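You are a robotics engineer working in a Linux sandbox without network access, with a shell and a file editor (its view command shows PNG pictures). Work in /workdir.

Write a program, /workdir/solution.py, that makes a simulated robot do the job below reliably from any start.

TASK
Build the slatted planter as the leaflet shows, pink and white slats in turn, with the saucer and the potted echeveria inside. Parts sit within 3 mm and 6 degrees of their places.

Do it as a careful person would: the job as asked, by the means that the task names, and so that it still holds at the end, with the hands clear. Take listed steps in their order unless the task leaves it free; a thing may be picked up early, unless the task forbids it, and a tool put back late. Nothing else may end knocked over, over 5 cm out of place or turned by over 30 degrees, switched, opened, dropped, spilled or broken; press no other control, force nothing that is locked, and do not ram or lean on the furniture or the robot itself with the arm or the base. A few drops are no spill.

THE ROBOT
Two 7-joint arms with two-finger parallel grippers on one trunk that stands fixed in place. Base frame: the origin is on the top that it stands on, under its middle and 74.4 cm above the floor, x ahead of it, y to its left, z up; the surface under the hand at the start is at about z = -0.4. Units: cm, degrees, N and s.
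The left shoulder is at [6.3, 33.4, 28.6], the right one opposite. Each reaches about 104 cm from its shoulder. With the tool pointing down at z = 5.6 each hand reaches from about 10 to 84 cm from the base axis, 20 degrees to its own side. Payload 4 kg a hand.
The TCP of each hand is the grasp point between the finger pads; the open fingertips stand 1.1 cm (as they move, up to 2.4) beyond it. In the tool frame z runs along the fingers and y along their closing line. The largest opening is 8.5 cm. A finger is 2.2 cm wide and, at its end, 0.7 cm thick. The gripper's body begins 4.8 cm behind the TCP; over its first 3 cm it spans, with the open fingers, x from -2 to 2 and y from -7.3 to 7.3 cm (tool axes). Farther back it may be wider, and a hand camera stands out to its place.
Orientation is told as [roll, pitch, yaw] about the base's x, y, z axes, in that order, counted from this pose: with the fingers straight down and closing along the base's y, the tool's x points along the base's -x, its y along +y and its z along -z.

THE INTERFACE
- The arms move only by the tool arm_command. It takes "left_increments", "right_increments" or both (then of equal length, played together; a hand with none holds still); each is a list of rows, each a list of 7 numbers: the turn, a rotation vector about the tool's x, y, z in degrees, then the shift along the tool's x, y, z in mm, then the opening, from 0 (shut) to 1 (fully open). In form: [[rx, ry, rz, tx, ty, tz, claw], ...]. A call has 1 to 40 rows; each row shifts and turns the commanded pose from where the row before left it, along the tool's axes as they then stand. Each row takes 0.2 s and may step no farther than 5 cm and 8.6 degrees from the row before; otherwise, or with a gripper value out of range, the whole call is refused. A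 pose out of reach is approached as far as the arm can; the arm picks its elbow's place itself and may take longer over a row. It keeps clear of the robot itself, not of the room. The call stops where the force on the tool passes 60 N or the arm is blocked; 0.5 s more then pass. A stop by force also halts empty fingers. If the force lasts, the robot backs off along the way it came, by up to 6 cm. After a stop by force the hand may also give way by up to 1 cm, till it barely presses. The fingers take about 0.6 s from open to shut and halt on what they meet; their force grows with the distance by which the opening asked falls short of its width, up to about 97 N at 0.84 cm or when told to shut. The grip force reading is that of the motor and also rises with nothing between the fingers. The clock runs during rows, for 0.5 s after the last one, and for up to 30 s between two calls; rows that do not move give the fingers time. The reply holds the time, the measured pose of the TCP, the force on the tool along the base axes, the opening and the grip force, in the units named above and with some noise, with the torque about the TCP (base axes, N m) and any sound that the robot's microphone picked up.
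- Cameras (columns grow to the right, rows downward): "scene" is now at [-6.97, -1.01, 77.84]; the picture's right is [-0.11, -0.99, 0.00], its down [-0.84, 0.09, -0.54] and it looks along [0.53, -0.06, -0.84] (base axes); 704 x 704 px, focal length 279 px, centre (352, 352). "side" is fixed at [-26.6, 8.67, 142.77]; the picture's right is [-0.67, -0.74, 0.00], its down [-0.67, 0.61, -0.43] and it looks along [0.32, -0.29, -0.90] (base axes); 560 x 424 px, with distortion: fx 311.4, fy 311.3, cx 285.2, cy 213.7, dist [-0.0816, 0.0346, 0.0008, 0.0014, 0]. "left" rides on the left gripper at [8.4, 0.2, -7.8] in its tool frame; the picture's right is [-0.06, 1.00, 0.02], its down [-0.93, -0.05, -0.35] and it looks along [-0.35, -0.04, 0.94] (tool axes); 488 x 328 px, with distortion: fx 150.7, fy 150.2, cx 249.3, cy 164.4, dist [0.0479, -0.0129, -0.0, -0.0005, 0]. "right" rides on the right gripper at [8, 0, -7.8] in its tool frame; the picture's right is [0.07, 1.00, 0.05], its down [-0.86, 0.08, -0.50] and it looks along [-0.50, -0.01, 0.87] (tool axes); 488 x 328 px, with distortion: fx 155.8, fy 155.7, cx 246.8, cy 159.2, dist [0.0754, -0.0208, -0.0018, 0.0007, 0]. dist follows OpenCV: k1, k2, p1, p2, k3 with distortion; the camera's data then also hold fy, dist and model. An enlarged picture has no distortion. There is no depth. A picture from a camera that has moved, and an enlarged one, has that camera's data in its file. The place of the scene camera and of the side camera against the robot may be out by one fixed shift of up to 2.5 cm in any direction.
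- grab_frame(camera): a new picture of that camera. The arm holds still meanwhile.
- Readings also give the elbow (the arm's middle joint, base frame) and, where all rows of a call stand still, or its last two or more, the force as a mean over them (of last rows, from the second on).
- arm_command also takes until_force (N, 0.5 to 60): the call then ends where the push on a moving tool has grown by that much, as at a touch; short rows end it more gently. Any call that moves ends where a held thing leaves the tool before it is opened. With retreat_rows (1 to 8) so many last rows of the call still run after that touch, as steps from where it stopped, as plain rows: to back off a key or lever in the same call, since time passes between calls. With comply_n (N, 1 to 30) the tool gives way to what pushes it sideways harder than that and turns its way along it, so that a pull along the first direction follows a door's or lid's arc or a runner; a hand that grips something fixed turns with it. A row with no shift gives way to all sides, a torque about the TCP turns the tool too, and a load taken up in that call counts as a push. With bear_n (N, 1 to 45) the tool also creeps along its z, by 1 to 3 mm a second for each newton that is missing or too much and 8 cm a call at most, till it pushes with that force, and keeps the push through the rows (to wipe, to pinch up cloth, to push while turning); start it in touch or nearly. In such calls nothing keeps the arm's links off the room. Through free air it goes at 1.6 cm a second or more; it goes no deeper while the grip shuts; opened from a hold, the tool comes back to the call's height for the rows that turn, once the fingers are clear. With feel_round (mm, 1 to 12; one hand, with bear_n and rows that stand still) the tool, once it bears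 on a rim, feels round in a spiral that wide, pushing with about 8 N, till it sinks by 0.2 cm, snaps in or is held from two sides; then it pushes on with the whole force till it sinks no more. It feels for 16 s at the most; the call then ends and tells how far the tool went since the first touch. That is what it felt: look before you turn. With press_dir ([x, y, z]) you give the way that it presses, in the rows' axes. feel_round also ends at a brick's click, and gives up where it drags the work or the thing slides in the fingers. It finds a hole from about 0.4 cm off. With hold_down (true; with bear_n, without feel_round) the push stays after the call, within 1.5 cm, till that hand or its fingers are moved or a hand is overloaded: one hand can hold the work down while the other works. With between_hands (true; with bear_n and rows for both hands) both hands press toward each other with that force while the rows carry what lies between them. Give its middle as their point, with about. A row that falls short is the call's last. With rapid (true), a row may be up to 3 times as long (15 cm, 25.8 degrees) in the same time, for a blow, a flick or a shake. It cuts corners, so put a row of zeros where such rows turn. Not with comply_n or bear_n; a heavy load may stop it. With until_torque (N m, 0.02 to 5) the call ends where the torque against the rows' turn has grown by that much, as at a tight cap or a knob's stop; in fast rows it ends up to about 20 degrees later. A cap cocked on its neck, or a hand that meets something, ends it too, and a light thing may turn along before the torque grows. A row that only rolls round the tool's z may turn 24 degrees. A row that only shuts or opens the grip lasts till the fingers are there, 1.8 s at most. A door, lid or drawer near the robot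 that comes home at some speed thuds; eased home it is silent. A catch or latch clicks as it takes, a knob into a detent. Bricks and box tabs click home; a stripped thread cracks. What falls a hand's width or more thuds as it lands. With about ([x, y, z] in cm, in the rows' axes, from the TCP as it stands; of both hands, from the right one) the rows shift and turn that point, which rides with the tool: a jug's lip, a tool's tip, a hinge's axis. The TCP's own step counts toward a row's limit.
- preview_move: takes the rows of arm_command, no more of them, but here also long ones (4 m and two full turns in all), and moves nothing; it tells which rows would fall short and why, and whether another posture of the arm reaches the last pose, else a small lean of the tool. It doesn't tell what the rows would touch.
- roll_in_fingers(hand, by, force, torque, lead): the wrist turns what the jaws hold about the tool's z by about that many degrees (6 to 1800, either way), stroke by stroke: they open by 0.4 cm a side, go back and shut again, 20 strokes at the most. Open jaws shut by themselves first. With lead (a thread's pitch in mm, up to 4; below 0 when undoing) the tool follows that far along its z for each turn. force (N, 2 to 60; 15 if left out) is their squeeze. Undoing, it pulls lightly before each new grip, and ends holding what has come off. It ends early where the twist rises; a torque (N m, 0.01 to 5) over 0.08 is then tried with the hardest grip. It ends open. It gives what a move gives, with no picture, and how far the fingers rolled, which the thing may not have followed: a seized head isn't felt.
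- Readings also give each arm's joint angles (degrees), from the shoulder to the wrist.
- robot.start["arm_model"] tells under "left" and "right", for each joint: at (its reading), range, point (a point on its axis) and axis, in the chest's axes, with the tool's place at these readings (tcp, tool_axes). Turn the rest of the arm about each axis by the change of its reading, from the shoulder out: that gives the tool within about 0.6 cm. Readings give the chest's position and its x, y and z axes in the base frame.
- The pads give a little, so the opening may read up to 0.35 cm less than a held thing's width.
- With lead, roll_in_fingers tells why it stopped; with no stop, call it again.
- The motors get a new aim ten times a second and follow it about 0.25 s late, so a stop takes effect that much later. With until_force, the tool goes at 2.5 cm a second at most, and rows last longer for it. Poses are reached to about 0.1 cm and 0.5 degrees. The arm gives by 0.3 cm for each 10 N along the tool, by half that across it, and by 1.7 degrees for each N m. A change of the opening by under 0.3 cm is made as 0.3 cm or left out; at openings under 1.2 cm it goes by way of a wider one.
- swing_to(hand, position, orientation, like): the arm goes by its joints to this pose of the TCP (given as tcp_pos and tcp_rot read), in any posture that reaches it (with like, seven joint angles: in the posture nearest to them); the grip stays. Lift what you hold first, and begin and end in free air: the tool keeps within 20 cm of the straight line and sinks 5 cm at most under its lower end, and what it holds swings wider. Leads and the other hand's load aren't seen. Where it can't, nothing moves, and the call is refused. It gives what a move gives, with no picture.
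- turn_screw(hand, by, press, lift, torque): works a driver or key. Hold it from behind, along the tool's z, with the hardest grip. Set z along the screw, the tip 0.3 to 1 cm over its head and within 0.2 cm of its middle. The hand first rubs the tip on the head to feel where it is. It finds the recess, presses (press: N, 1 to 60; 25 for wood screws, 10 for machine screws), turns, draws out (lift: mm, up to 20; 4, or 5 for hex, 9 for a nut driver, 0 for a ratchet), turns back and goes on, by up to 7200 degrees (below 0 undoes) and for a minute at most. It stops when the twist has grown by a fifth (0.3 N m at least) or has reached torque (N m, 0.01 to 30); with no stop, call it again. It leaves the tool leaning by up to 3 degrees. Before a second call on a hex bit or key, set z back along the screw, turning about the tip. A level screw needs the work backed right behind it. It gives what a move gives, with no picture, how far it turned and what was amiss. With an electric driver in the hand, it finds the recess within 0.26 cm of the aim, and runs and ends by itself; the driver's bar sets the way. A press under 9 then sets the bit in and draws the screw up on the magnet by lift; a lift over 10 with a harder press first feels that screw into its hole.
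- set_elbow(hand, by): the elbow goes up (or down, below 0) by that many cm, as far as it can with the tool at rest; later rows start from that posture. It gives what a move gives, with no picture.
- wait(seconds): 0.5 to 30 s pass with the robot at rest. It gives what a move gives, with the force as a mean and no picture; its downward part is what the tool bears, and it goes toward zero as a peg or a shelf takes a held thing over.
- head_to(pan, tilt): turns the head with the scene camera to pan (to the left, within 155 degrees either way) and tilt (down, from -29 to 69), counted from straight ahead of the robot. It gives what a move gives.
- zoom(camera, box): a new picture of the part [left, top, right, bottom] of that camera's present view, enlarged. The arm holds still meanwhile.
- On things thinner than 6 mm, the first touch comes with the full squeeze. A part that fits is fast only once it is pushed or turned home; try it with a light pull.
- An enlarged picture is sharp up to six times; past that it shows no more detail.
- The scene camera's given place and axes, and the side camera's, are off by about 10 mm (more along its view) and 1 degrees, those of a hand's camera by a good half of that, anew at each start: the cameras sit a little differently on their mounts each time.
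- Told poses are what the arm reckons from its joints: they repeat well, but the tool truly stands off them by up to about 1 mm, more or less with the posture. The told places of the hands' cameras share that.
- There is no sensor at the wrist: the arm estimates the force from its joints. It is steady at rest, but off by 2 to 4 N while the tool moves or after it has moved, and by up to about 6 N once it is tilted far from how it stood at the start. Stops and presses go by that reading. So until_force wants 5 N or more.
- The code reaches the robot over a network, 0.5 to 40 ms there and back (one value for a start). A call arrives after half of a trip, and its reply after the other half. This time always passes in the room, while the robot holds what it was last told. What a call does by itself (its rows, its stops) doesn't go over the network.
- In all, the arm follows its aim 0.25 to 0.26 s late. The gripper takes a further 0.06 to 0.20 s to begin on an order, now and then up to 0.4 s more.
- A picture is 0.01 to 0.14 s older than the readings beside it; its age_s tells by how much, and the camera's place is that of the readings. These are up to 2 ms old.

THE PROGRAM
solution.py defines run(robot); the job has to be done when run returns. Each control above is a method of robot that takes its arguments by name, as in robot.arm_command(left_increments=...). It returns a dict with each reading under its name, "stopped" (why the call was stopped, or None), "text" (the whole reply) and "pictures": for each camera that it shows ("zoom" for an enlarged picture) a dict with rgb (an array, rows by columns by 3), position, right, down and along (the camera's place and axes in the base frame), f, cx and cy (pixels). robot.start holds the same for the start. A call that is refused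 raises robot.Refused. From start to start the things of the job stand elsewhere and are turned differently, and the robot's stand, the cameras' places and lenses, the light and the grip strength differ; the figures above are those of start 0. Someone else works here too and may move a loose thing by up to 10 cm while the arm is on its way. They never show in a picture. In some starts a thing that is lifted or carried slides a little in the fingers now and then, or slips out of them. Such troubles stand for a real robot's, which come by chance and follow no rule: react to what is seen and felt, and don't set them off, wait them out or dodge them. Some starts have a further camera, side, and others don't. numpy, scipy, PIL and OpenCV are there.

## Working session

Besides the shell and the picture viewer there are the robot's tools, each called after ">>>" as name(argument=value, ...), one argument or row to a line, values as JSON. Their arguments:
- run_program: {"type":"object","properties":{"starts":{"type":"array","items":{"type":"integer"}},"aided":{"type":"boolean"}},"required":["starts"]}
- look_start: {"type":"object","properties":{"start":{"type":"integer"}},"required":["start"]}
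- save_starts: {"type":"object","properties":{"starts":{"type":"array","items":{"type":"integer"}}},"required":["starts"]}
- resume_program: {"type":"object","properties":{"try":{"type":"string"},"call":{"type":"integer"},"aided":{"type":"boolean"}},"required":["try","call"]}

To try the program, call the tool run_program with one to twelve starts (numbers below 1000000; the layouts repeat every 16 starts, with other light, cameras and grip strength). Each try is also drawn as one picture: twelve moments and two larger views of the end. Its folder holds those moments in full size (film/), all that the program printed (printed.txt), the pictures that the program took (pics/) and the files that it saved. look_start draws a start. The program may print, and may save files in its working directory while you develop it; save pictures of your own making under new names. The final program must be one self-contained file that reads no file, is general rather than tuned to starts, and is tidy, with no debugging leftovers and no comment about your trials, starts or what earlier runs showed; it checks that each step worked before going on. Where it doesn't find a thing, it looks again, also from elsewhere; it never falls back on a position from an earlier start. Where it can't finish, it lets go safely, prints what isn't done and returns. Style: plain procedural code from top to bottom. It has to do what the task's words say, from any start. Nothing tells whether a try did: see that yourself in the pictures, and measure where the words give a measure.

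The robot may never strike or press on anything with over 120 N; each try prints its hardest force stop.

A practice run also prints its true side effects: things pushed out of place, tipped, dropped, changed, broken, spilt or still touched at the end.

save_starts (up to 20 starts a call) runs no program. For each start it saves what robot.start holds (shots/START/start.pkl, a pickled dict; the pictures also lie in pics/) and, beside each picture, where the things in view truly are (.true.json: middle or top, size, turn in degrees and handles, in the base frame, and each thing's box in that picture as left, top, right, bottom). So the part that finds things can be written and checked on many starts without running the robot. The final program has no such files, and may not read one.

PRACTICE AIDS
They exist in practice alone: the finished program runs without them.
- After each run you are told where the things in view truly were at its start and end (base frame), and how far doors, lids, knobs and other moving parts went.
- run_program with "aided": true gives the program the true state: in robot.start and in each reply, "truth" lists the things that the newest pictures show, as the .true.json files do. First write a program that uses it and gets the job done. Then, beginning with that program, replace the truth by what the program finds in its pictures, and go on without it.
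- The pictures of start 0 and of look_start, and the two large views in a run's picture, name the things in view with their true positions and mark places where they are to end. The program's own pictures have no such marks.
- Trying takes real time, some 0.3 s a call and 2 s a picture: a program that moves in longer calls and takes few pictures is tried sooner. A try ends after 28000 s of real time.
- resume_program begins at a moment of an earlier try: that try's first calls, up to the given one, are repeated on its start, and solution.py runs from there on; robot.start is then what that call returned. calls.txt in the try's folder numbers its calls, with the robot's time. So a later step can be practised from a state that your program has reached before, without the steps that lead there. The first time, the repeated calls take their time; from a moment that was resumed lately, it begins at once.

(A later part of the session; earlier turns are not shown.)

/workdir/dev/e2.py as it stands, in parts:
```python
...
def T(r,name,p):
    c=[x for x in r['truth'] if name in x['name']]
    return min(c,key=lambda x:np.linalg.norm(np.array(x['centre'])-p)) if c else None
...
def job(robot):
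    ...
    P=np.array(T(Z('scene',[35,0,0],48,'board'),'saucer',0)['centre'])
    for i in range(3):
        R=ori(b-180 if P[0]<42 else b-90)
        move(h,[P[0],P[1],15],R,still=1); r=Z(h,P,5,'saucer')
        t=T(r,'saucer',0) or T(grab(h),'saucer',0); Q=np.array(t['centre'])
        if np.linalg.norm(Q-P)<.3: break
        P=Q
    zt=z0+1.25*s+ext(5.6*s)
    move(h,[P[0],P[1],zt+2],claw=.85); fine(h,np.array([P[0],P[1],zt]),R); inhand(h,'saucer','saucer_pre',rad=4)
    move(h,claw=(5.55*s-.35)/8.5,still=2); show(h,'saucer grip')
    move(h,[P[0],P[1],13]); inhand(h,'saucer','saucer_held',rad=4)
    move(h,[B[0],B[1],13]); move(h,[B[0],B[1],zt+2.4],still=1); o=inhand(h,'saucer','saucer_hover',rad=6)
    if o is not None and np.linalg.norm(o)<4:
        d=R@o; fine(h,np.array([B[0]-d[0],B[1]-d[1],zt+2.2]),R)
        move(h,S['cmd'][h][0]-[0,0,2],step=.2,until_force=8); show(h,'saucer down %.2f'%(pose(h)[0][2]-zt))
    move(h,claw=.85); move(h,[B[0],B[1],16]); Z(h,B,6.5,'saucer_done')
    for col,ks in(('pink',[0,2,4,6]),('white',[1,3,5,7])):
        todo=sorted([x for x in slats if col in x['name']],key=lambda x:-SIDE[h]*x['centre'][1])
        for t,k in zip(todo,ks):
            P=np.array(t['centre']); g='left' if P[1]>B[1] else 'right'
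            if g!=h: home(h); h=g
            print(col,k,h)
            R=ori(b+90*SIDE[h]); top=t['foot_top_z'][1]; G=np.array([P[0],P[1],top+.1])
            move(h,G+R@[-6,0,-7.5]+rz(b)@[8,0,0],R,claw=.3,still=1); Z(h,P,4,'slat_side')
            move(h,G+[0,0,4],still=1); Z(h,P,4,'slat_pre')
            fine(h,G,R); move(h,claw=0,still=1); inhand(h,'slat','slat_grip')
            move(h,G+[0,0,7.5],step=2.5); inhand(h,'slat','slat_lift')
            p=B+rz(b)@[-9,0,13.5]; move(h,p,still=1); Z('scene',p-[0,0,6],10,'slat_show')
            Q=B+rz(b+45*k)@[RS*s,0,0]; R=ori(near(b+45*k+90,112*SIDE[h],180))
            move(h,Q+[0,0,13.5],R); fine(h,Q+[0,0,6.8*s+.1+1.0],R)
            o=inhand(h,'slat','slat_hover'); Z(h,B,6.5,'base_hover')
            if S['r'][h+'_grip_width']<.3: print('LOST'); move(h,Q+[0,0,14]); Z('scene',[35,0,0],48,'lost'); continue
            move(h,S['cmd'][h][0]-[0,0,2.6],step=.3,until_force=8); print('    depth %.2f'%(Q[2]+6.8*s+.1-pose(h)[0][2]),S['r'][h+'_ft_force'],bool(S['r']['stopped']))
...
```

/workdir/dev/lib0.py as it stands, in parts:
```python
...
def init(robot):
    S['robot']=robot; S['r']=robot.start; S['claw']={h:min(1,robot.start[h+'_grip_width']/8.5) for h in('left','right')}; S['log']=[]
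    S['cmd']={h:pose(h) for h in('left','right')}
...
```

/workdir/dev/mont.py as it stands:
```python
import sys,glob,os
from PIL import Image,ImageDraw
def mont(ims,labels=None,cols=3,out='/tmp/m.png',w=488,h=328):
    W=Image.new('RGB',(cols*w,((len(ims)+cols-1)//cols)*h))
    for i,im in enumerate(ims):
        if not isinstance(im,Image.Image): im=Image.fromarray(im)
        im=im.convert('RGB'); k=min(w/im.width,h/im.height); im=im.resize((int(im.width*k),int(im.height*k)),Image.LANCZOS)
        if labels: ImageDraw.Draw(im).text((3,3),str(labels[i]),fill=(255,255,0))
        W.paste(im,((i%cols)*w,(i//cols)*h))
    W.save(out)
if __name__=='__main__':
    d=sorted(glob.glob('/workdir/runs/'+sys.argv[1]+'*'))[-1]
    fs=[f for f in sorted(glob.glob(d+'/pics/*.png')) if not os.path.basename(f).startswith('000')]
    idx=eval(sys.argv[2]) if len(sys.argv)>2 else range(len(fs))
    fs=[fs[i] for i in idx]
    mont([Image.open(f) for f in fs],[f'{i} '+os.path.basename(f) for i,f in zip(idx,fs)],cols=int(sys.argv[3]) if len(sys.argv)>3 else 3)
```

```bash
cd /workdir; python3 - <<'E'
import json,pickle
for s in (0,16,2,18,4,20,36,7,23,8,24,9,25,41):
    st=pickle.load(open(f'shots/{s}/start.pkl','rb')); T={x['name']:x for x in json.load(open(f'shots/{s}/pics/000_scene.true.json'))['things']}
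    print(s,len(st['pictures']),T['planter base']['centre'],T['planter base']['yaw'],T['planter project board']['size'][0],T['drip saucer']['centre'][:2],T['potted echeveria']['centre'][:2],[round(x) for x in st['left_joint angles']+st['right_joint angles']])
E
```

```text
0 4 [30.8, 2.7, 1.4] -92.0 80.3 [34.9, -14.4] [32.6, -27.4] [38, 33, 73, 85, -31, 85, -145, 0, 21, -40, 83, 14, 80, 140]
16 4 [30.8, 2.7, 1.4] -92.0 80.3 [34.9, -14.4] [32.6, -27.4] [-14, 18, -28, 93, 9, 72, 164, 0, 22, -40, 84, 14, 79, 139]
2 4 [29.4, 8.4, 1.4] -86.0 78.1 [44.2, 12.0] [36.9, -19.4] [30, 20, 66, 96, -19, 76, -140, 47, 21, 0, 76, 0, 83, 133]
18 4 [29.4, 8.4, 1.4] -86.0 78.1 [44.2, 12.0] [36.9, -19.4] [-5, 20, 35, 88, -12, 75, -139, 41, 19, -4, 82, 1, 79, 134]
4 4 [32.5, 8.0, 1.2] -88.0 81.5 [49.8, -3.4] [39.2, -20.6] [0, 13, -27, 91, 6, 77, 152, -4, 19, -41, 85, 12, 81, 143]
20 4 [32.5, 8.0, 1.2] -88.0 81.5 [49.8, -3.5] [39.2, -20.6] [2, 14, -27, 89, 6, 78, 151, -29, 35, -69, 88, 33, 80, 138]
36 4 [32.5, 8.0, 1.2] -88.0 81.5 [49.8, -3.5] [39.2, -20.6] [-4, 16, -37, 84, 10, 84, 147, 6, 24, -32, 91, 13, 69, 139]
7 4 [30.6, -1.8, 1.3] -80.0 83.5 [47.1, -3.6] [41.9, -28.8] [16, 23, -23, 83, 9, 76, 141, 124, -30, 76, 97, 29, 91, 131]
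23 4 [30.6, -1.8, 1.3] -80.0 83.5 [47.1, -3.6] [41.9, -28.8] [24, 12, -17, 88, 3, 80, 138, -40, 40, -85, 92, 40, 85, 133]
8 4 [29.1, -0.7, 1.4] -89.0 83.4 [31.5, -12.4] [33.4, -21.4] [130, -44, 79, 93, 44, 96, 130, 7, 22, -34, 81, 12, 80, 139]
24 4 [29.1, -0.7, 1.4] -89.0 83.4 [31.5, -12.4] [33.4, -21.4] [126, -43, 76, 92, 42, 97, 132, 26, 12, -15, 88, 3, 81, 138]
9 4 [30.0, 0.7, 1.5] -79.0 78.5 [42.4, -0.8] [48.3, -23.0] [-4, 19, -40, 89, 12, 77, 143, 1, 20, -38, 81, 12, 84, 142]
25 4 [30.0, 0.7, 1.5] -79.0 78.5 [42.4, -0.8] [48.3, -23.0] [-19, 32, -57, 83, 27, 79, 141, -3, 20, -40, 91, 13, 74, 142]
41 4 [30.0, 0.7, 1.5] -79.0 78.5 [42.4, -0.8] [48.3, -23.0] [-11, 18, -45, 91, 13, 77, 144, 6, 20, -31, 85, 10, 77, 142]
```

```bash
cd /workdir; cat > dev/p1.py <<'E'
"""Builds the slatted planter: saucer, pink slats, white slats, top ring, potted echeveria.

Lengths are in cm and angles in degrees. A pose is a 4 x 4 matrix in the base frame.
Parts are found by fitting edge models of them to enlarged pictures.
"""
import itertools

import cv2
import numpy as np
from scipy.optimize import least_squares
from scipy.spatial.transform import Rotation

# Proportions of the kit. Its true size is measured at each start.
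PLATE_R, BASE_H, BASE_BORE, BASE_DEPTH = 5.05, 1.7, 3.055, 1.0
RING_H, RING_BORE = 1.05, 2.9
SLOT_R, BASE_SLOT, RING_SLOT = 3.92, (1.79, 0.63), (1.85, 0.7)
SLAT_W, SLAT_T, SLAT_L = 2.57, 0.575, 6.77
TENON_W, TENON_L, CHAMFER_W, CHAMFER_L = 1.73, 0.99, 0.15, 0.25
RACK_L, RACK_W, RACK_H = 17.0, 2.6, 1.4
RACK_FRONT, RACK_SIDE, RACK_PITCH = 4.74, 19.0, 4.01
SAUCER_R, SAUCER_BORE, SAUCER_H, SAUCER_FLOOR = 2.78, 2.5, 2.1, 0.3
POT_R, POT_BORE, POT_COLLAR, POT_NECK, POT_FOOT, POT_H, PLANT_H = 2.7, 2.4, 1.5, 2.45, 1.9, 8.0, 2.3
BOARD_L, BOARD_W, BOARD_H, BOARD_BACK = 80.0, 29.5, 0.9, 3.8

SIDE = {'left': 1, 'right': -1}
OTHER = {'left': 'right', 'right': 'left'}
X, Y, Z = np.eye(3)
inv = np.linalg.inv
norm = np.linalg.norm


# ---------------------------------------------------------------- geometry

def shift(*offset):
    pose = np.eye(4)
    pose[:3, 3] = np.ravel(offset)
    return pose


def turn(vector):
    """The pose that turns by a rotation vector."""
    pose = np.eye(4)
    pose[:3, :3] = cv2.Rodrigues(np.radians(np.array(vector, float)))[0]
    return pose


def turn_of(pose):
    return Rotation.from_matrix(pose[:3, :3]).as_rotvec(degrees=True)


def nudged(pose, offset, vector=(0, 0, 0)):
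    """The pose shifted, and turned about its own origin, along the base axes."""
    return shift(pose[:3, 3] + offset) @ turn(vector) @ shift(-pose[:3, 3]) @ pose


def gap(pose, goal):
    """The shift and the turn that lead from one pose to another, as six numbers."""
    return np.r_[goal[:3, 3] - pose[:3, 3], turn_of(goal @ inv(pose))]


def carry(pose, points):
    return np.asarray(points, float) @ pose[:3, :3].T + pose[:3, 3]


def unit(vectors):
    return vectors / np.maximum(norm(vectors, axis=-1, keepdims=True), 1e-9)


def wrap(angle, period=360):
    return (angle + period / 2) % period - period / 2


def heading(vector):
    return np.degrees(np.arctan2(vector[1], vector[0]))


def between(a, b):
    return np.degrees(np.arccos(np.clip(unit(a) @ unit(b), -1, 1)))


def swing(a, b):
    """The shortest rotation vector that takes direction a to direction b."""
    return unit(np.cross(a, b)) * between(a, b)


def circle(radius, z, count=32, phase=0.0):
    angles = (np.arange(count) + phase) * 2 * np.pi / count
    return np.c_[radius * np.cos(angles), radius * np.sin(angles), np.full(count, float(z))]


def grid(*axes):
    return np.stack(np.meshgrid(*axes, indexing='ij'), -1).reshape(-1, len(axes)).astype(float)


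def steps(reach, step):
    count = int(round(reach / step))
    return np.arange(-count, count + 1) * step


# ---------------------------------------------------------------- models of the parts
# An edge sample is a row of: point, tangent, the normals of its two faces, and a flag
# that it shows only as an outline. A box is a pair of its pose and its half sizes.

def edge(a, b, face1, face2, count, outline=False):
    a, b = np.array(a, float), np.array(b, float)
    points = a + np.outer((np.arange(count) + 0.75) / (count + 0.5), b - a)
    return np.c_[points, np.tile(np.r_[unit(b - a), face1, face2, outline], (count, 1))]


def rim(corners, count, face=Z, hole=False, outline=False):
    """The edges round a level face, or round a hole in it; corners run anticlockwise."""
    return np.vstack([edge(a, b, face, unit(np.cross(b - a, Z)) * (-1 if hole else 1), count, outline)
                      for a, b in zip(corners, np.roll(corners, -1, 0))])


def flanks(top, bottom, count, outline=False):
    """The upright edges of a prism or cone."""
    faces = unit(np.cross(np.roll(top, -1, 0) - top, top - bottom))
    return np.vstack([edge(a, b, f, g, count, outline)
                      for a, b, f, g in zip(top, bottom, faces, np.roll(faces, 1, 0))])


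def oblong(length, width, z):
    return np.array([[x * length / 2, y * width / 2, z] for x, y in ((1, 1), (-1, 1), (-1, -1), (1, -1))])


def box(low, high, pose=np.eye(4)):
    low, high = np.array(low, float), np.array(high, float)
    return pose @ shift((low + high) / 2), abs(high - low) / 2


def round_wall(inner, outer, bottom, top, count=8):
    half = outer * np.tan(np.pi / count)
    return [box((inner, -half, bottom), (outer, half, top), turn(Z * 360 * k / count)) for k in range(count)]


def slot_frame(k, scale):
    """Slot k in the frame of the base or ring; its x runs along the slot."""
    return turn(Z * 45 * k) @ shift(SLOT_R * scale, 0, 0) @ turn(Z * 90)


def plate_model(height, bore, slot):
    top = circle(PLATE_R / np.cos(np.pi / 8), 0, 8, 0.5)
    edges = [rim(top, 10, outline=True), rim(circle(bore, 0, 64), 1, hole=True)]
    edges += [rim(carry(slot_frame(k, 1), oblong(*slot, 0)), 4, hole=True) for k in range(8)]
    paint = np.vstack([circle(4.65, 0, 16), circle(3.4, 0, 8, 0.5)])
    return edges, round_wall(bore, PLATE_R, -height, 0), paint


def slat_model():
    end, shoulder = SLAT_L / 2, SLAT_L / 2 - TENON_L
    edges = [flanks(oblong(SLAT_W, SLAT_T, shoulder), oblong(SLAT_W, SLAT_T, -shoulder), 12)]
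    for way in (1, -1):
        root, neck = oblong(TENON_W, SLAT_T, way * shoulder), oblong(TENON_W, SLAT_T, way * (end - CHAMFER_L))
        tip = oblong(TENON_W - 2 * CHAMFER_W, SLAT_T - 2 * CHAMFER_W, way * end)
        outer = oblong(SLAT_W, SLAT_T, way * shoulder)
        walls = np.array([Y, -X, -Y, X])
        slopes = unit(walls * CHAMFER_L + way * Z * CHAMFER_W)
        for i, j in ((0, 1), (1, 2), (2, 3), (3, 0)):
            edges += [edge(tip[i], tip[j], way * Z, slopes[i], 2 if i % 2 else 5),
                      edge(neck[i], neck[j], walls[i], slopes[i], 3 if i % 2 else 5),
                      edge(root[j], neck[j], walls[i], walls[j], 2),
                      edge(root[i], outer[i], way * Z, Y * np.sign(root[i, 1]), 2)]
            if i % 2:
                edges.append(edge(outer[i], outer[j], way * Z, walls[i], 4))
    body, tenons = np.array([SLAT_W / 2, SLAT_T / 2, shoulder]), np.array([TENON_W / 2, SLAT_T / 2, end - CHAMFER_L])
    paint = np.vstack([grid([-0.95, 0, 0.95], [0], steps(2, 1)), grid([-0.5, 0.5], [0], [-3, 3])])
    return edges, [box(-body, body), box(-tenons, tenons)], paint


def rack_model():
    solid = box((-RACK_L / 2, -RACK_W / 2, -RACK_H), (RACK_L / 2, RACK_W / 2, 0))
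    return [rim(oblong(RACK_L, RACK_W, 0), 16)], [solid], grid(steps(8, 2), [-0.9, 0.9], [0])


def saucer_model():
    top, bottom = circle(SAUCER_R, -0.05, 64), circle(SAUCER_R, -SAUCER_H, 64)
    edges = [rim(top, 1), rim(circle(SAUCER_BORE, -0.05, 64), 1, hole=True),
             rim(bottom, 1, -Z, outline=True), flanks(top, bottom, 4, True)]
    boxes = round_wall(SAUCER_BORE, SAUCER_R - 0.08, -SAUCER_H, -0.05, 12)
    boxes += round_wall(0, SAUCER_BORE, -SAUCER_H, SAUCER_FLOOR - SAUCER_H)
    return edges, boxes, np.vstack([circle(2.55, 0, 16), circle(2.0, 0, 8)])


def pot_model():
    top, collar = circle(POT_R, -0.03, 64), circle(POT_R, -POT_COLLAR, 64)
    neck, foot = circle(POT_NECK, -POT_COLLAR, 64), circle(POT_FOOT, -POT_H, 64)
    edges = [rim(top, 1, outline=True), rim(circle(POT_BORE, -0.03, 64), 1, hole=True, outline=True),
             rim(collar, 1, -Z, outline=True), rim(foot, 1, -Z, outline=True),
             flanks(top, collar, 3, True), flanks(neck, foot, 12, True)]
    boxes = round_wall(0, POT_R - 0.1, -POT_COLLAR, -0.1, 12) + round_wall(0, 1.9, 0, PLANT_H - 0.7)
    for share in (0, 1 / 3, 2 / 3):
        low = -POT_H + share * (POT_H - POT_COLLAR)
        boxes += round_wall(0, 0.92 * (POT_FOOT + share * (POT_NECK - POT_FOOT)), low, -POT_COLLAR)
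    boxes.append(box((-0.9, -0.9, 0), (0.9, 0.9, PLANT_H)))
    return edges, boxes, np.vstack([circle(2.55, 0, 16), circle(2.0, -5, 8), circle(1.7, -7.5, 8)])


def skin(boxes, spacing=0.45):
    """Points that cover the faces of the boxes."""
    points = []
    for pose, half in boxes:
        inside = grid(*[np.linspace(-h, h, int(2 * h / spacing) + 2) for h in half])
        points.append(carry(pose, inside[(abs(inside) > half - 1e-6).any(1)]))
    points = np.vstack(points)
    return points[np.unique(np.round(points / (spacing / 2)), axis=0, return_index=True)[1]]


def make_models(scale):
    shapes = {'base': plate_model(BASE_H, BASE_BORE, BASE_SLOT), 'ring': plate_model(RING_H, RING_BORE, RING_SLOT),
              'slat': slat_model(), 'rack': rack_model(), 'saucer': saucer_model(), 'pot': pot_model()}
    models = {}
    for kind, (edges, boxes, paint) in shapes.items():
        edges = np.vstack(edges)
        edges[:, :3] *= scale
        boxes = [(nudged(pose, pose[:3, 3] * (scale - 1)), half * scale) for pose, half in boxes]
        models[kind] = {'edges': edges, 'boxes': boxes, 'paint': paint * scale, 'skin': skin(boxes)}
    return models


def placed(pose, boxes):
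    return [(pose @ own, half) for own, half in boxes]


def fingertip(opening):
    """How far the fingertips stand beyond the TCP; they swing on links as they open."""
    return np.sqrt(5.8 ** 2 - (opening / 2 - 0.6) ** 2) - 3.41


def hand_boxes(opening):
    """The gripper, its camera and the wrist in the tool frame."""
    tip, pad = fingertip(opening), opening / 2
    boxes = [box((-2, -7.3, -10), (2, 7.3, -6.3)), box((-2, -5.4 - 0.45 * pad, -6.3), (2, 5.4 + 0.45 * pad, -4.8)),
             box((-4.6, -4.6, -30), (4.6, 4.6, -7.8)), box((3, -2.5, -13), (11.5, 2.5, -6.5))]
    for way in (1, -1):
        boxes += [box((-1.1, way * pad, tip - 3.8), (1.1, way * (pad + 0.72), tip)),
                  box((-0.75, way * pad, tip - 3.8), (0.75, way * (pad + 1.1), tip - 0.5)),
                  box((-0.75, way * pad, tip - 3.8), (0.75, way * (pad + 1.5), tip - 1.1)),
                  box((-1.9, way * pad, -4.8), (1.9, way * (pad + 3.2), tip - 3.8))]
    return boxes


E
cat > dev/p2.py <<'E'
# ---------------------------------------------------------------- fitting models to pictures

# Hue (degrees) and least strength of each colour, as log(red / green) and log(blue / green) against the board.
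HUES = {'wood': (-52, 22, 0.3), 'pink': (10, 28, 0.25), 'blue': (135, 35, 0.18), 'clay': (-33, 17, 0.5)}


def make_view(picture, pose, board):
    """A picture with its camera's pose, its colour slopes and the board's tint in that camera."""
    image = np.log(cv2.GaussianBlur(picture['rgb'].astype(np.float32), (0, 0), 1.0) + 15)
    return {'image': image, 'pose': pose, 'f': picture['f'], 'board': board, 'hides': [],
            'centre': np.array([picture['cx'], picture['cy']]) - 0.5,
            'slopes': [cv2.Sobel(image, cv2.CV_32F, dx, 1 - dx, scale=1 / 8) for dx in (1, 0)]}


def project(view, points):
    local = (points - view['pose'][:3, 3]) @ view['pose'][:3, :3]
    return view['centre'] + view['f'] * local[..., :2] / np.maximum(local[..., 2:], 0.1)


def in_frame(view, pixels, margin=3):
    return ((pixels >= margin) & (pixels < np.array(view['image'].shape[1::-1]) - margin)).all(-1)


def pixels_per_cm(view, point):
    return view['f'] / max(3.0, (point - view['pose'][:3, 3]) @ view['pose'][:3, 2])


def pick(image, pixels):
    """The image's values at the nearest pixels."""
    spots = np.clip(np.rint(pixels).astype(int), 0, np.array(image.shape[1::-1]) - 1)
    return image[spots[..., 1], spots[..., 0]]


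def tint(values):
    return values[..., ::2] - values[..., 1:2]


def colour_map(view, colour):
    """How well each pixel matches the colour, from 0 to 1."""
    shade = tint(view['image']) - view['board']
    strength = norm(shade, axis=-1)
    if colour == 'white':
        warmth = shade[..., 0] - shade[..., 1]
        return np.clip((warmth - 0.06) / 0.06, 0, 1) * np.clip((0.42 - strength) / 0.1, 0, 1)
    hue, width, least = HUES[colour]
    off = abs(wrap(np.degrees(np.arctan2(shade[..., 1], shade[..., 0])) - hue))
    return np.clip(2.5 - 2 * off / width, 0, 1) * np.clip(3 * strength / least - 2.5, 0, 1)


def hidden(eye, points, boxes):
    """Which of the points lie behind one of the boxes, as seen from the eye."""
    if not boxes or not len(points):
        return np.zeros(len(points), bool)
    poses = np.array([pose for pose, _ in boxes])
    halves = np.array([half for _, half in boxes])[:, None] - 0.02
    origins = (points[None] - poses[:, None, :3, 3]) @ poses[:, :3, :3]
    rays = unit(eye - points)[None] @ poses[:, :3, :3] + 1e-9
    a, b = (-halves - origins) / rays, (halves - origins) / rays
    enter, leave = np.minimum(a, b).max(2), np.maximum(a, b).min(2)
    return ((enter < leave) & (leave > 0.15) & (leave < norm(eye - points, axis=1))).any(0)


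def visible_edges(view, model, pose, others):
    edges = model['edges']
    eye = carry(inv(pose), view['pose'][:3, 3])
    sight = unit(eye - edges[:, :3])
    front1, front2 = (sight * edges[:, 6:9]).sum(1) > 0, (sight * edges[:, 9:12]).sum(1) > 0
    edges = edges[np.where(edges[:, 12] > 0, front1 != front2, front1 | front2)]
    edges = edges[~hidden(eye, edges[:, :3], model['boxes'])]
    points = carry(pose, edges[:, :3])
    return edges[in_frame(view, project(view, points)) & ~hidden(view['pose'][:3, 3], points, others + view['hides'])]


def edges_in_picture(view, edges, pose):
    """The samples' places in the room and in the picture, and the edges' normals in the picture."""
    points = carry(pose, edges[:, :3])
    pixels = project(view, points)
    along = unit(project(view, carry(pose, edges[:, :3] + 0.01 * edges[:, 3:6])) - pixels)
    return points, pixels, along[:, ::-1] * (1, -1)


def nearest_edges(view, pixels, normals, reach):
    """How far along each normal the picture shows an edge, and how clearly (0 to 1)."""
    offsets = steps(reach + 1, 1)
    along = normals[:, ::-1] * (1, -1)
    slope_x = slope_y = 0
    for aside in (-2, 0, 2):
        spots = (pixels[:, None] + offsets[:, None] * normals[:, None] + aside * along[:, None]).astype(np.float32)
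        slope_x = slope_x + cv2.remap(view['slopes'][0], spots, None, cv2.INTER_LINEAR) / 3
        slope_y = slope_y + cv2.remap(view['slopes'][1], spots, None, cv2.INTER_LINEAR) / 3
    across = norm(slope_x * normals[:, None, :1] + slope_y * normals[:, None, 1:], axis=2)
    askew = norm(slope_x * along[:, None, :1] + slope_y * along[:, None, 1:], axis=2)[:, 1:-1]
    before, middle, after = across[:, :-2], across[:, 1:-1], across[:, 2:]
    clear = ((middle >= before) & (middle > after) & (middle > 0.01) & (middle > 1.7 * askew)) * middle / (middle + 0.03)
    best = np.arange(len(pixels)), np.argmax(clear * np.exp(-(offsets[1:-1] / reach) ** 2), 1)
    fraction = (before[best] - after[best]) / np.minimum(2 * (before[best] + after[best] - 2 * middle[best]), -1e-9)
    return offsets[1:-1][best[1]] + np.clip(fraction, -0.5, 0.5), clear[best]


def fit(views, model, pose, spread, others=(), reach=0.25, expected=None):
    """Refines a pose by the pictures' edges; gives it and the share of the model's edges that are seen there.

    spread tells how far the pose may lie from the expected one: three shifts and three turns.
    """
    expected = pose if expected is None else expected
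    stiffness = 1 / np.array(spread, float) ** 2
    share = 0.0
    for step, part in enumerate((1, 1, 0.7, 0.5, 0.35, 0.25, 0.2, 0.2)):
        if step in (0, 3):
            seen = [visible_edges(view, model, pose, list(others)) for view in views]
        matrix, pull, hits = np.diag(stiffness), stiffness * gap(pose, expected), []
        for view, edges in zip(views, seen):
            if not len(edges):
                continue
            points, pixels, normals = edges_in_picture(view, edges, pose)
            density = pixels_per_cm(view, pose[:3, 3])
            window = max(2.5, 0.06 * density, reach * part * density)
            misses, clear = nearest_edges(view, pixels, normals, window)
            rates = np.stack([((project(view, points + 0.01 * axis) - pixels) * normals).sum(1) * 100
                              for axis in (X, Y, Z)], 1)
            rates = np.c_[rates, np.radians(np.cross(points - pose[:3, 3], rates))]
            weights = clear / (1 + (misses / (0.4 * window)) ** 2) / (0.8 * window) ** 2
            matrix += rates.T @ (rates * weights[:, None])
            pull += rates.T @ (weights * misses)
            hits.append((clear > 0) & (abs(misses) < max(1.3, 0.035 * density)))
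        if not hits:
            return pose, 0.0
        change = np.linalg.solve(matrix, pull)
        pose = nudged(pose, change[:3], change[3:])
        hits = np.concatenate(hits)
        share = hits.sum() / max(len(hits), 25)
    return pose, share


def edge_maps(view, slack):
    """For eight directions, how near each pixel is to an edge that faces that way."""
    size = max(1, int(round(slack)))
    if size not in view:
        slope_x, slope_y = view['slopes']
        across = [norm(slope_x * np.cos(a) + slope_y * np.sin(a), axis=2) for a in np.arange(8) * np.pi / 8]
        disc = cv2.getStructuringElement(cv2.MORPH_ELLIPSE, (size | 1, size | 1))
        maps = [np.maximum(across[k] - across[k - 4] - 0.005, 0) for k in range(8)]
        view[size] = np.array([cv2.GaussianBlur(cv2.dilate(m / (m + 0.03), disc), (0, 0), size / 2) for m in maps],
                              np.float32)
    return view[size]


def search(views, model, poses, offsets, slack, colour=None, others=(), keep=3):
    """Tries the poses at all the offsets; gives the best few that differ from each other."""
    scores = np.zeros((len(poses), len(offsets)))
    for view in views:
        maps = edge_maps(view, slack * pixels_per_cm(view, poses[0][:3, 3]))
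        paint = colour_map(view, colour) if colour else None
        for row, pose in zip(scores, poses):
            edges = visible_edges(view, model, pose, list(others))
            points, _, normals = edges_in_picture(view, edges[::1 + len(edges) // 160], pose)
            ways = np.rint(np.arctan2(normals[:, 1], normals[:, 0]) * 8 / np.pi).astype(int) % 8
            pixels = project(view, points + offsets[:, None])
            spots = np.clip(np.rint(pixels).astype(int), 0, np.array(maps.shape[:0:-1]) - 1)
            row += (maps[ways, spots[..., 1], spots[..., 0]] * in_frame(view, pixels)).sum(1) / max(len(points), 25)
            if colour:
                row += 0.4 * pick(paint, project(view, carry(pose, model['paint']) + offsets[:, None])).mean(1)
    found = []
    for index in np.argsort(-scores, axis=None)[:300]:
        pose = shift(offsets[index % len(offsets)]) @ poses[index // len(offsets)]
        if all(norm(gap(pose, other) * (1, 1, 1, 0.05, 0.05, 0.05)) > 2.1 * slack for other in found):
            found.append(pose)
            if len(found) == keep:
                break
    return found


def colour_share(views, model, pose, colour, others=()):
    """The share of the part's visible surface that has the colour."""
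    values = []
    for view in views:
        points = carry(pose, model['paint'])
        pixels = project(view, points)
        pixels = pixels[in_frame(view, pixels) & ~hidden(view['pose'][:3, 3], points, list(others) + view['hides'])]
        values += list(colour_map({'image': pick(view['image'], pixels), 'board': view['board']}, colour))
    return np.mean(values) if values else 0.0


def colour_spots(view, model, colour, height, count):
    """The places on the table where an upright part best matches the picture's colours."""
    places = grid(np.arange(8, 66, 0.5), np.arange(-56, 56, 0.5), [height])
    pixels = project(view, model['paint'] + places[:, None])
    scores = (pick(cv2.blur(colour_map(view, colour), (3, 3)), pixels) * in_frame(view, pixels)).mean(1)
    spots = []
    while len(spots) < count and scores.max() > 0.2:
        spots.append(places[np.argmax(scores)])
        scores[norm(places - spots[-1], axis=1) < 5] = 0
    return spots


def solve_mount(cameras, sightings):
    """From sightings of the base at scale 1: the camera's error on its mount, the base's pose and the kit's scale."""
    first = cameras[0] @ sightings[0]

    def unpack(v):
        return shift(v[:3]) @ turn(v[3:6]), shift(v[6:9]) @ turn(Z * v[9]), v[10]

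    def misfit(v):
        error, base, scale = unpack(v)
        rows = [gap(base, camera @ error @ nudged(seen, seen[:3, 3] * (scale - 1))) / (0.03, 0.03, 0.04, 0.25, 0.25, 0.12)
                for camera, seen in zip(cameras, sightings)]
        return np.r_[np.ravel(rows), v[:3] / 0.5, v[3:6] / 0.7]

    result = least_squares(misfit, np.r_[np.zeros(6), first[:3, 3], heading(first[:, 0]), 1], loss='soft_l1')
    return (*unpack(result.x), np.sqrt(np.mean(result.fun ** 2)))


E
cat > dev/off.py <<'E'
import sys,glob,pickle,json,time
sys.path.insert(0,'/workdir/dev')
exec(open('/workdir/dev/p1.py').read()+open('/workdir/dev/p2.py').read())
from mont import mont
def draw(pic,view,items,others=(),k=2):
    im=cv2.resize(pic['rgb'],None,fx=k,fy=k,interpolation=cv2.INTER_CUBIC)
    for model,pose in items:
        for u in project(view,carry(pose,visible_edges(view,model,pose,list(others))[:,:3])):
            cv2.circle(im,tuple(int(x) for x in np.rint(((u+.5)*k-.5)*8)),10,(0,255,0),-1,cv2.LINE_AA,3)
    return im
def toolof(r,h):
    T=shift(r[h+'_tcp_pos']); T[:3,:3]=Rotation.from_euler('xyz',r[h+'_tcp_rot'],degrees=True).as_matrix()@np.diag([-1,1,-1]); return T
def told(p):
    T=shift(p['position']); T[:3,:3]=Rotation.from_matrix(np.c_[p['right'],p['down'],p['along']]).as_matrix(); return T
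def truth(d):
    n=int(d.split('start')[1])%16
    T=json.load(open(f'/workdir/shots/{n}/pics/000_scene.true.json'))['things']; D={x['name']:x for x in T}
    s=D['planter project board']['size'][0]/80; b=D['planter base']
    z=(b['foot_top_z'][1]+b['foot_top_z'][0]+1.7*s+b['centre'][2]+.85*s)/3
    return shift(*b['centre'][:2],z)@turn(Z*wrap(b['yaw'],90)),s,T
E
cat > dev/t1.py <<'E'
exec(open('/workdir/dev/off.py').read())
M=make_models(1); out={}
np.set_printoptions(precision=2,suppress=True,linewidth=200)
for d in sorted(glob.glob('/workdir/runs/00[78]*')):
    L=pickle.load(open(d+'/log.pkl','rb')); B,s,_=truth(d)
    for h in SIDE:
        C=[];Sg=[];sh=[];t=time.time()
        for l in L:
            if l['tag']=='calib' and l['cam']==h:
                v=make_view(l['pic'],told(l['pic']),0)
                c=search([v],M['base'],[B],grid(steps(1.5,.15),steps(1.5,.15),steps(1,.5)),.15,keep=2)
                p,q=max((fit([v],M['base'],p,(1,1,1,3,3,3)) for p in c),key=lambda x:x[1])
                C.append(v['pose']); Sg.append(inv(v['pose'])@p); sh.append(q)
        E,Bp,sc,rms=solve_mount(C,Sg); out[d,h]=(E,Bp,sc)
        print(d[-7:],h[0],'%.2f'%min(sh),gap(B,Bp)[[0,1,2,5]],'ds %.4f rms %.2f'%(sc-s,rms),gap(np.eye(4),E))
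pickle.dump(out,open('/workdir/dev/cal.pkl','wb')); print(time.time()-t)
E
python3 dev/t1.py
```

```text
_start0 l 0.95 [-0.04  0.01 -0.   -0.31] ds -0.0002 rms 0.40 [ 0.44 -0.16  0.73 -0.29  0.26  0.  ]
_start0 r 0.97 [ 0.03 -0.01 -0.04 -0.14] ds -0.0020 rms 0.38 [ 0.   -0.6   0.03 -0.47 -0.09 -0.21]
_start1 l 0.94 [ 0.08 -0.09 -0.   -0.2 ] ds -0.0045 rms 0.70 [ 0.81 -0.18 -1.52 -0.24  0.38 -0.21]
_start1 r 0.95 [ 0.01 -0.02 -0.03 -0.44] ds -0.0007 rms 0.36 [ 0.16  0.07  0.46 -0.73 -0.19 -0.33]
start10 l 0.95 [ 0.08  0.07 -0.05 -0.57] ds -0.0004 rms 0.39 [-0.22 -0.36  0.35 -0.17 -0.16 -0.23]
start10 r 0.97 [ 0.03  0.04 -0.01 -0.06] ds 0.0007 rms 0.42 [ 0.3   0.15  0.69 -0.01  0.04 -0.11]
start11 l 0.94 [-0.01  0.06 -0.06 -0.21] ds -0.0036 rms 0.66 [-0.58  0.13 -1.37 -0.17 -0.35  0.04]
start11 r 0.94 [ 0.06  0.03 -0.01 -0.08] ds -0.0003 rms 0.46 [-0.09  0.41  0.19 -0.16  0.01  0.2 ]
start14 l 0.98 [ 0.04  0.06 -0.02 -0.48] ds -0.0050 rms 0.61 [-0.32 -0.22 -1.42 -0.06  0.19  0.01]
start14 r 0.95 [ 0.06  0.04 -0.02 -0.24] ds 0.0023 rms 0.45 [-0.12 -0.46  0.54  0.76 -0.14  0.16]
_start2 l 0.99 [-0.04 -0.05  0.04  0.04] ds 0.0017 rms 0.46 [-1.07 -0.3   0.33 -0.2  -0.03 -0.08]
_start2 r 1.00 [-0.02 -0.01  0.04  0.66] ds -0.0022 rms 0.49 [-0.03 -0.18 -1.    0.03 -0.22 -0.12]
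_start3 l 0.97 [-0.05  0.03 -0.02  0.3 ] ds -0.0031 rms 0.40 [-0.12 -0.34 -0.52  0.28  0.04 -0.04]
_start3 r 0.97 [-0.07  0.01  0.04  0.44] ds -0.0035 rms 0.55 [-0.38 -0.5   1.03 -0.35 -0.19 -0.46]
_start4 l 0.97 [-0.    0.03  0.01  0.25] ds 0.0006 rms 0.39 [-0.11  0.06  0.01 -0.58 -0.37 -0.04]
_start4 r 0.94 [ 0.07  0.02 -0.02  0.65] ds 0.0013 rms 0.47 [-0.05 -0.39 -0.46 -0.39  0.49  0.09]
_start5 l 0.98 [-0.04  0.04 -0.11 -0.34] ds -0.0023 rms 0.52 [-0.58  0.09 -0.9  -0.23 -0.05  0.08]
_start5 r 0.96 [-0.02 -0.08 -0.03 -0.2 ] ds -0.0049 rms 0.41 [-0.29 -0.14  0.04 -0.46  0.12  0.38]
_start6 l 0.99 [ 0.03  0.01 -0.01 -0.11] ds 0.0010 rms 0.34 [-0.2  -0.03  0.38 -0.36 -0.17  0.05]
_start6 r 0.97 [ 0.    0.01 -0.09  0.23] ds -0.0047 rms 0.42 [ 0.54  0.17 -0.24 -0.37 -0.34 -0.02]
_start7 l 0.98 [-0.04  0.05 -0.09 -0.24] ds -0.0035 rms 0.43 [ 0.31  0.03  0.76  0.01 -0.28 -0.39]
_start7 r 0.99 [ 0.06  0.05  0.   -0.09] ds -0.0021 rms 0.42 [-0.36  0.35  0.52 -0.25 -0.34 -0.16]
_start8 l 1.00 [-0.04  0.03 -0.11  0.2 ] ds -0.0047 rms 0.62 [-0.42  0.48 -1.31 -0.16  0.14 -0.  ]
_start8 r 0.98 [-0.03  0.06 -0.02  0.31] ds -0.0019 rms 0.50 [ 0.14 -0.5   0.06 -0.4  -0.39 -0.36]
_start9 l 0.96 [-0.02 -0.07 -0.   -0.27] ds -0.0027 rms 0.45 [-0.23 -0.31 -1.04 -0.26  0.05 -0.01]
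_start9 r 0.97 [-0.01 -0.04 -0.1  -0.09] ds -0.0016 rms 0.54 [-0.01  0.81  0.68 -0.17 -0.34 -0.68]
0.44466543197631836
```

```bash
cd /workdir; sed -i 's|v\[:3\] / 0.5, v\[3:6\] / 0.7|v[:3] / 1.2, v[3:6] / 0.6|' dev/p2.py; python3 dev/t1.py >/dev/null; cat > dev/t2.py <<'E'
exec(open('/workdir/dev/off.py').read())
np.set_printoptions(precision=3,suppress=True,linewidth=200)
skin=lambda b: None
cal=pickle.load(open('/workdir/dev/cal.pkl','rb'))
kind=sys.argv[1]
DIM={'slat':'SLAT_W SLAT_T SLAT_L TENON_W TENON_L CHAMFER_W CHAMFER_L','ring':'RING_BORE RS0 RS1','base':'BASE_BORE SLOT_R BS0 BS1','rack':'RACK_L RACK_W','saucer':'SAUCER_R SAUCER_BORE SAUCER_H','pot':'POT_R POT_BORE POT_COLLAR POT_NECK POT_FOOT POT_H'}[kind].split()
RS0,RS1=RING_SLOT; BS0,BS1=BASE_SLOT
def model(s):
    edges,boxes,paint={'base':lambda:plate_model(BASE_H,BASE_BORE,(BS0,BS1)),'ring':lambda:plate_model(RING_H,RING_BORE,(RS0,RS1)),'slat':slat_model,'rack':rack_model,'saucer':saucer_model,'pot':pot_model}[kind]()
    e=np.vstack(edges); e[:,:3]*=s
    return {'edges':np.c_[e,np.arange(len(e))],'boxes':[(nudged(p,p[:3,3]*(s-1)),h*s) for p,h in boxes],'paint':paint*s}
cases=[]
for d in sorted(glob.glob('/workdir/runs/00[78]*')):
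    L=pickle.load(open(d+'/log.pkl','rb')); B,s,T=truth(d); z0=B[2,3]-1.7*s
    tags={'slat':('slat_side','slat_pre'),'rack':('slat_side','slat_pre'),'ring':('ring',),'base':('calib',),'saucer':('saucer','saucer_pre'),'pot':('pot','pot_pre')}[kind]
    ls=[l for l in L if l['tag'] in tags][:3 if kind=='pot' else 2]; h=ls[0]['cam']
    if d.endswith('t8') and kind in('pot','saucer'): continue
    vs=[make_view(l['pic'],told(l['pic'])@cal[d,h][0],0) for l in ls]
    for v,l in zip(vs,ls): v['hides']=placed(toolof(l['r'],h),hand_boxes(l['r'][h+'_grip_width']))
    nm={'slat':'slat','rack':'slat','ring':'top ring','base':'planter base','saucer':'saucer','pot':'echev'}[kind]
    t=min([x for x in ls[-1]['truth']+T if nm in x['name']],key=lambda x:norm(np.array(x['centre'])-ls[-1]['r'][h+'_tcp_pos']))
    z={'slat':t['centre'][2],'rack':z0+1.4*s,'ring':t['centre'][2]+.52*s,'base':B[2,3],'saucer':z0+2.1*s,'pot':z0+8*s}[kind]
    P=shift(*t['centre'][:2],z)@turn(Z*t['yaw'])
    if kind=='rack': P=B@shift(-4.74*s,19*s*SIDE[h],-.3*s)@turn(Z*90)
    cases.append([vs,P,s,ls,z0,B,t])
sp=np.array([.3,.3,.3,1,1,2])
for it in range(5):
    A=np.eye(len(DIM))*100; g=np.zeros(len(DIM)); sh=[]
    for c in cases:
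        vs,P,s=c[:3]; m=model(s); P,q=fit(vs,m,P,sp,reach=.2); c[1]=P; sh.append(q); dE=[]
        for n in DIM:
            globals()[n]+=.01; dE.append(model(s)['edges'][:,:3]); globals()[n]-=.01
        H=np.diag(np.r_[1/sp**2,np.zeros(len(DIM))]); b=np.zeros(len(H))
        for v in vs:
            e=visible_edges(v,m,P,[]); pts,px,nr=edges_in_picture(v,e,P); w=max(2.5,(.2 if it<2 else .08)*pixels_per_cm(v,P[:3,3]))
            mi,cl=nearest_edges(v,px,nr,w); idx=e[:,13].astype(int)
            J=[carry(nudged(P,a[:3]*.01,a[3:]*.01),e[:,:3]) for a in np.eye(6)]+[carry(P,x[idx]) for x in dE]
            J=np.stack([((project(v,x)-px)*nr).sum(1)*100 for x in J],1); W=cl/(1+(mi/.4/w)**2)/4
            H+=J.T@(J*W[:,None]); b+=J.T@(W*mi)
        K=H[6:,:6]@inv(H[:6,:6]); A+=H[6:,6:]-K@H[:6,6:]; g+=b[6:]-K@b[:6]
    for n,x in zip(DIM,np.linalg.solve(A,g)): globals()[n]+=x
print(kind,{n:round(float(globals()[n]),3) for n in DIM},'share',np.round(sh,2))
z=np.array([(c[1][2,3]-c[4])/c[2] for c in cases]); print('  height',z.mean().round(3),z.std().round(3))
if kind=='rack': print(np.mean([abs(carry(inv(c[5]),c[1][:3,3]))/c[2] for c in cases],0))
else: print('  xy err',np.array([norm(c[1][:2,3]-c[6]['centre'][:2]) for c in cases]).round(2))
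pickle.dump([draw(c[3][i]['pic'],c[0][i],[(model(c[2]),c[1])]) for c in cases[2:3] for i in (0,-1)],open(f'/tmp/{kind}.pkl','wb'))
E
for k in base ring slat rack saucer pot; do python3 dev/t2.py $k; done; python3 -c "
import pickle,sys; sys.path.insert(0,'dev'); from mont import mont
mont([im for k in ('slat','saucer','pot') for im in pickle.load(open(f'/tmp/{k}.pkl','rb'))],cols=2,w=732,h=492)"
```

```text
base {'BASE_BORE': 3.045, 'SLOT_R': 3.913, 'BS0': 1.745, 'BS1': 0.593} share [0.99 0.99 0.99 0.98 0.99 1.   0.99 1.   0.99 1.   1.   1.   0.99]
  height 1.665 0.062
  xy err [0.04 0.11 0.11 0.07 0.08 0.07 0.07 0.03 0.08 0.03 0.07 0.06 0.06]
ring {'RING_BORE': 3.036, 'RS0': 1.783, 'RS1': 0.625} share [0.99 0.97 0.96 0.98 0.99 1.   0.97 0.98 1.   1.   0.96 0.99 1.  ]
  height 1.892 0.051
  xy err [0.03 0.07 0.12 0.08 0.13 0.04 0.04 0.02 0.12 0.04 0.07 0.07 0.06]
slat {'SLAT_W': 2.544, 'SLAT_T': 0.577, 'SLAT_L': 6.783, 'TENON_W': 1.715, 'TENON_L': 1.077, 'CHAMFER_W': 0.188, 'CHAMFER_L': 0.321} share [0.78 0.86 0.86 0.8  0.74 0.8  0.89 0.74 0.79 0.8  0.84 0.9  0.89]
  height 3.828 0.073
  xy err [0.09 0.05 0.09 0.02 0.13 0.02 0.07 0.08 0.09 0.1  0.09 0.08 0.03]
rack {'RACK_L': 16.993, 'RACK_W': 2.831} share [0.41 0.83 0.46 0.86 0.54 0.83 0.57 0.52 0.81 0.85 0.5  0.75 0.69]
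  height 1.38 0.081
[ 4.757 18.948  0.32 ]
saucer {'SAUCER_R': 2.81, 'SAUCER_BORE': 2.523, 'SAUCER_H': 1.775} share [0.85 0.9  0.89 0.9  0.84 0.74 0.83 0.8  0.83 0.89 0.86 0.86]
  height 2.039 0.06
  xy err [0.07 0.07 0.06 0.05 0.02 0.05 0.1  0.13 0.2  0.09 0.01 0.08]
pot {'POT_R': 2.706, 'POT_BORE': 2.39, 'POT_COLLAR': 1.728, 'POT_NECK': 2.519, 'POT_FOOT': 1.963, 'POT_H': 8.075} share [0.94 0.91 0.91 0.96 0.91 0.89 0.95 0.93 0.96 0.96 0.94 0.86]
  height 8.142 0.057
  xy err [0.03 0.06 0.04 0.02 0.07 0.01 0.06 0.11 0.18 0.07 0.03 0.01]
```

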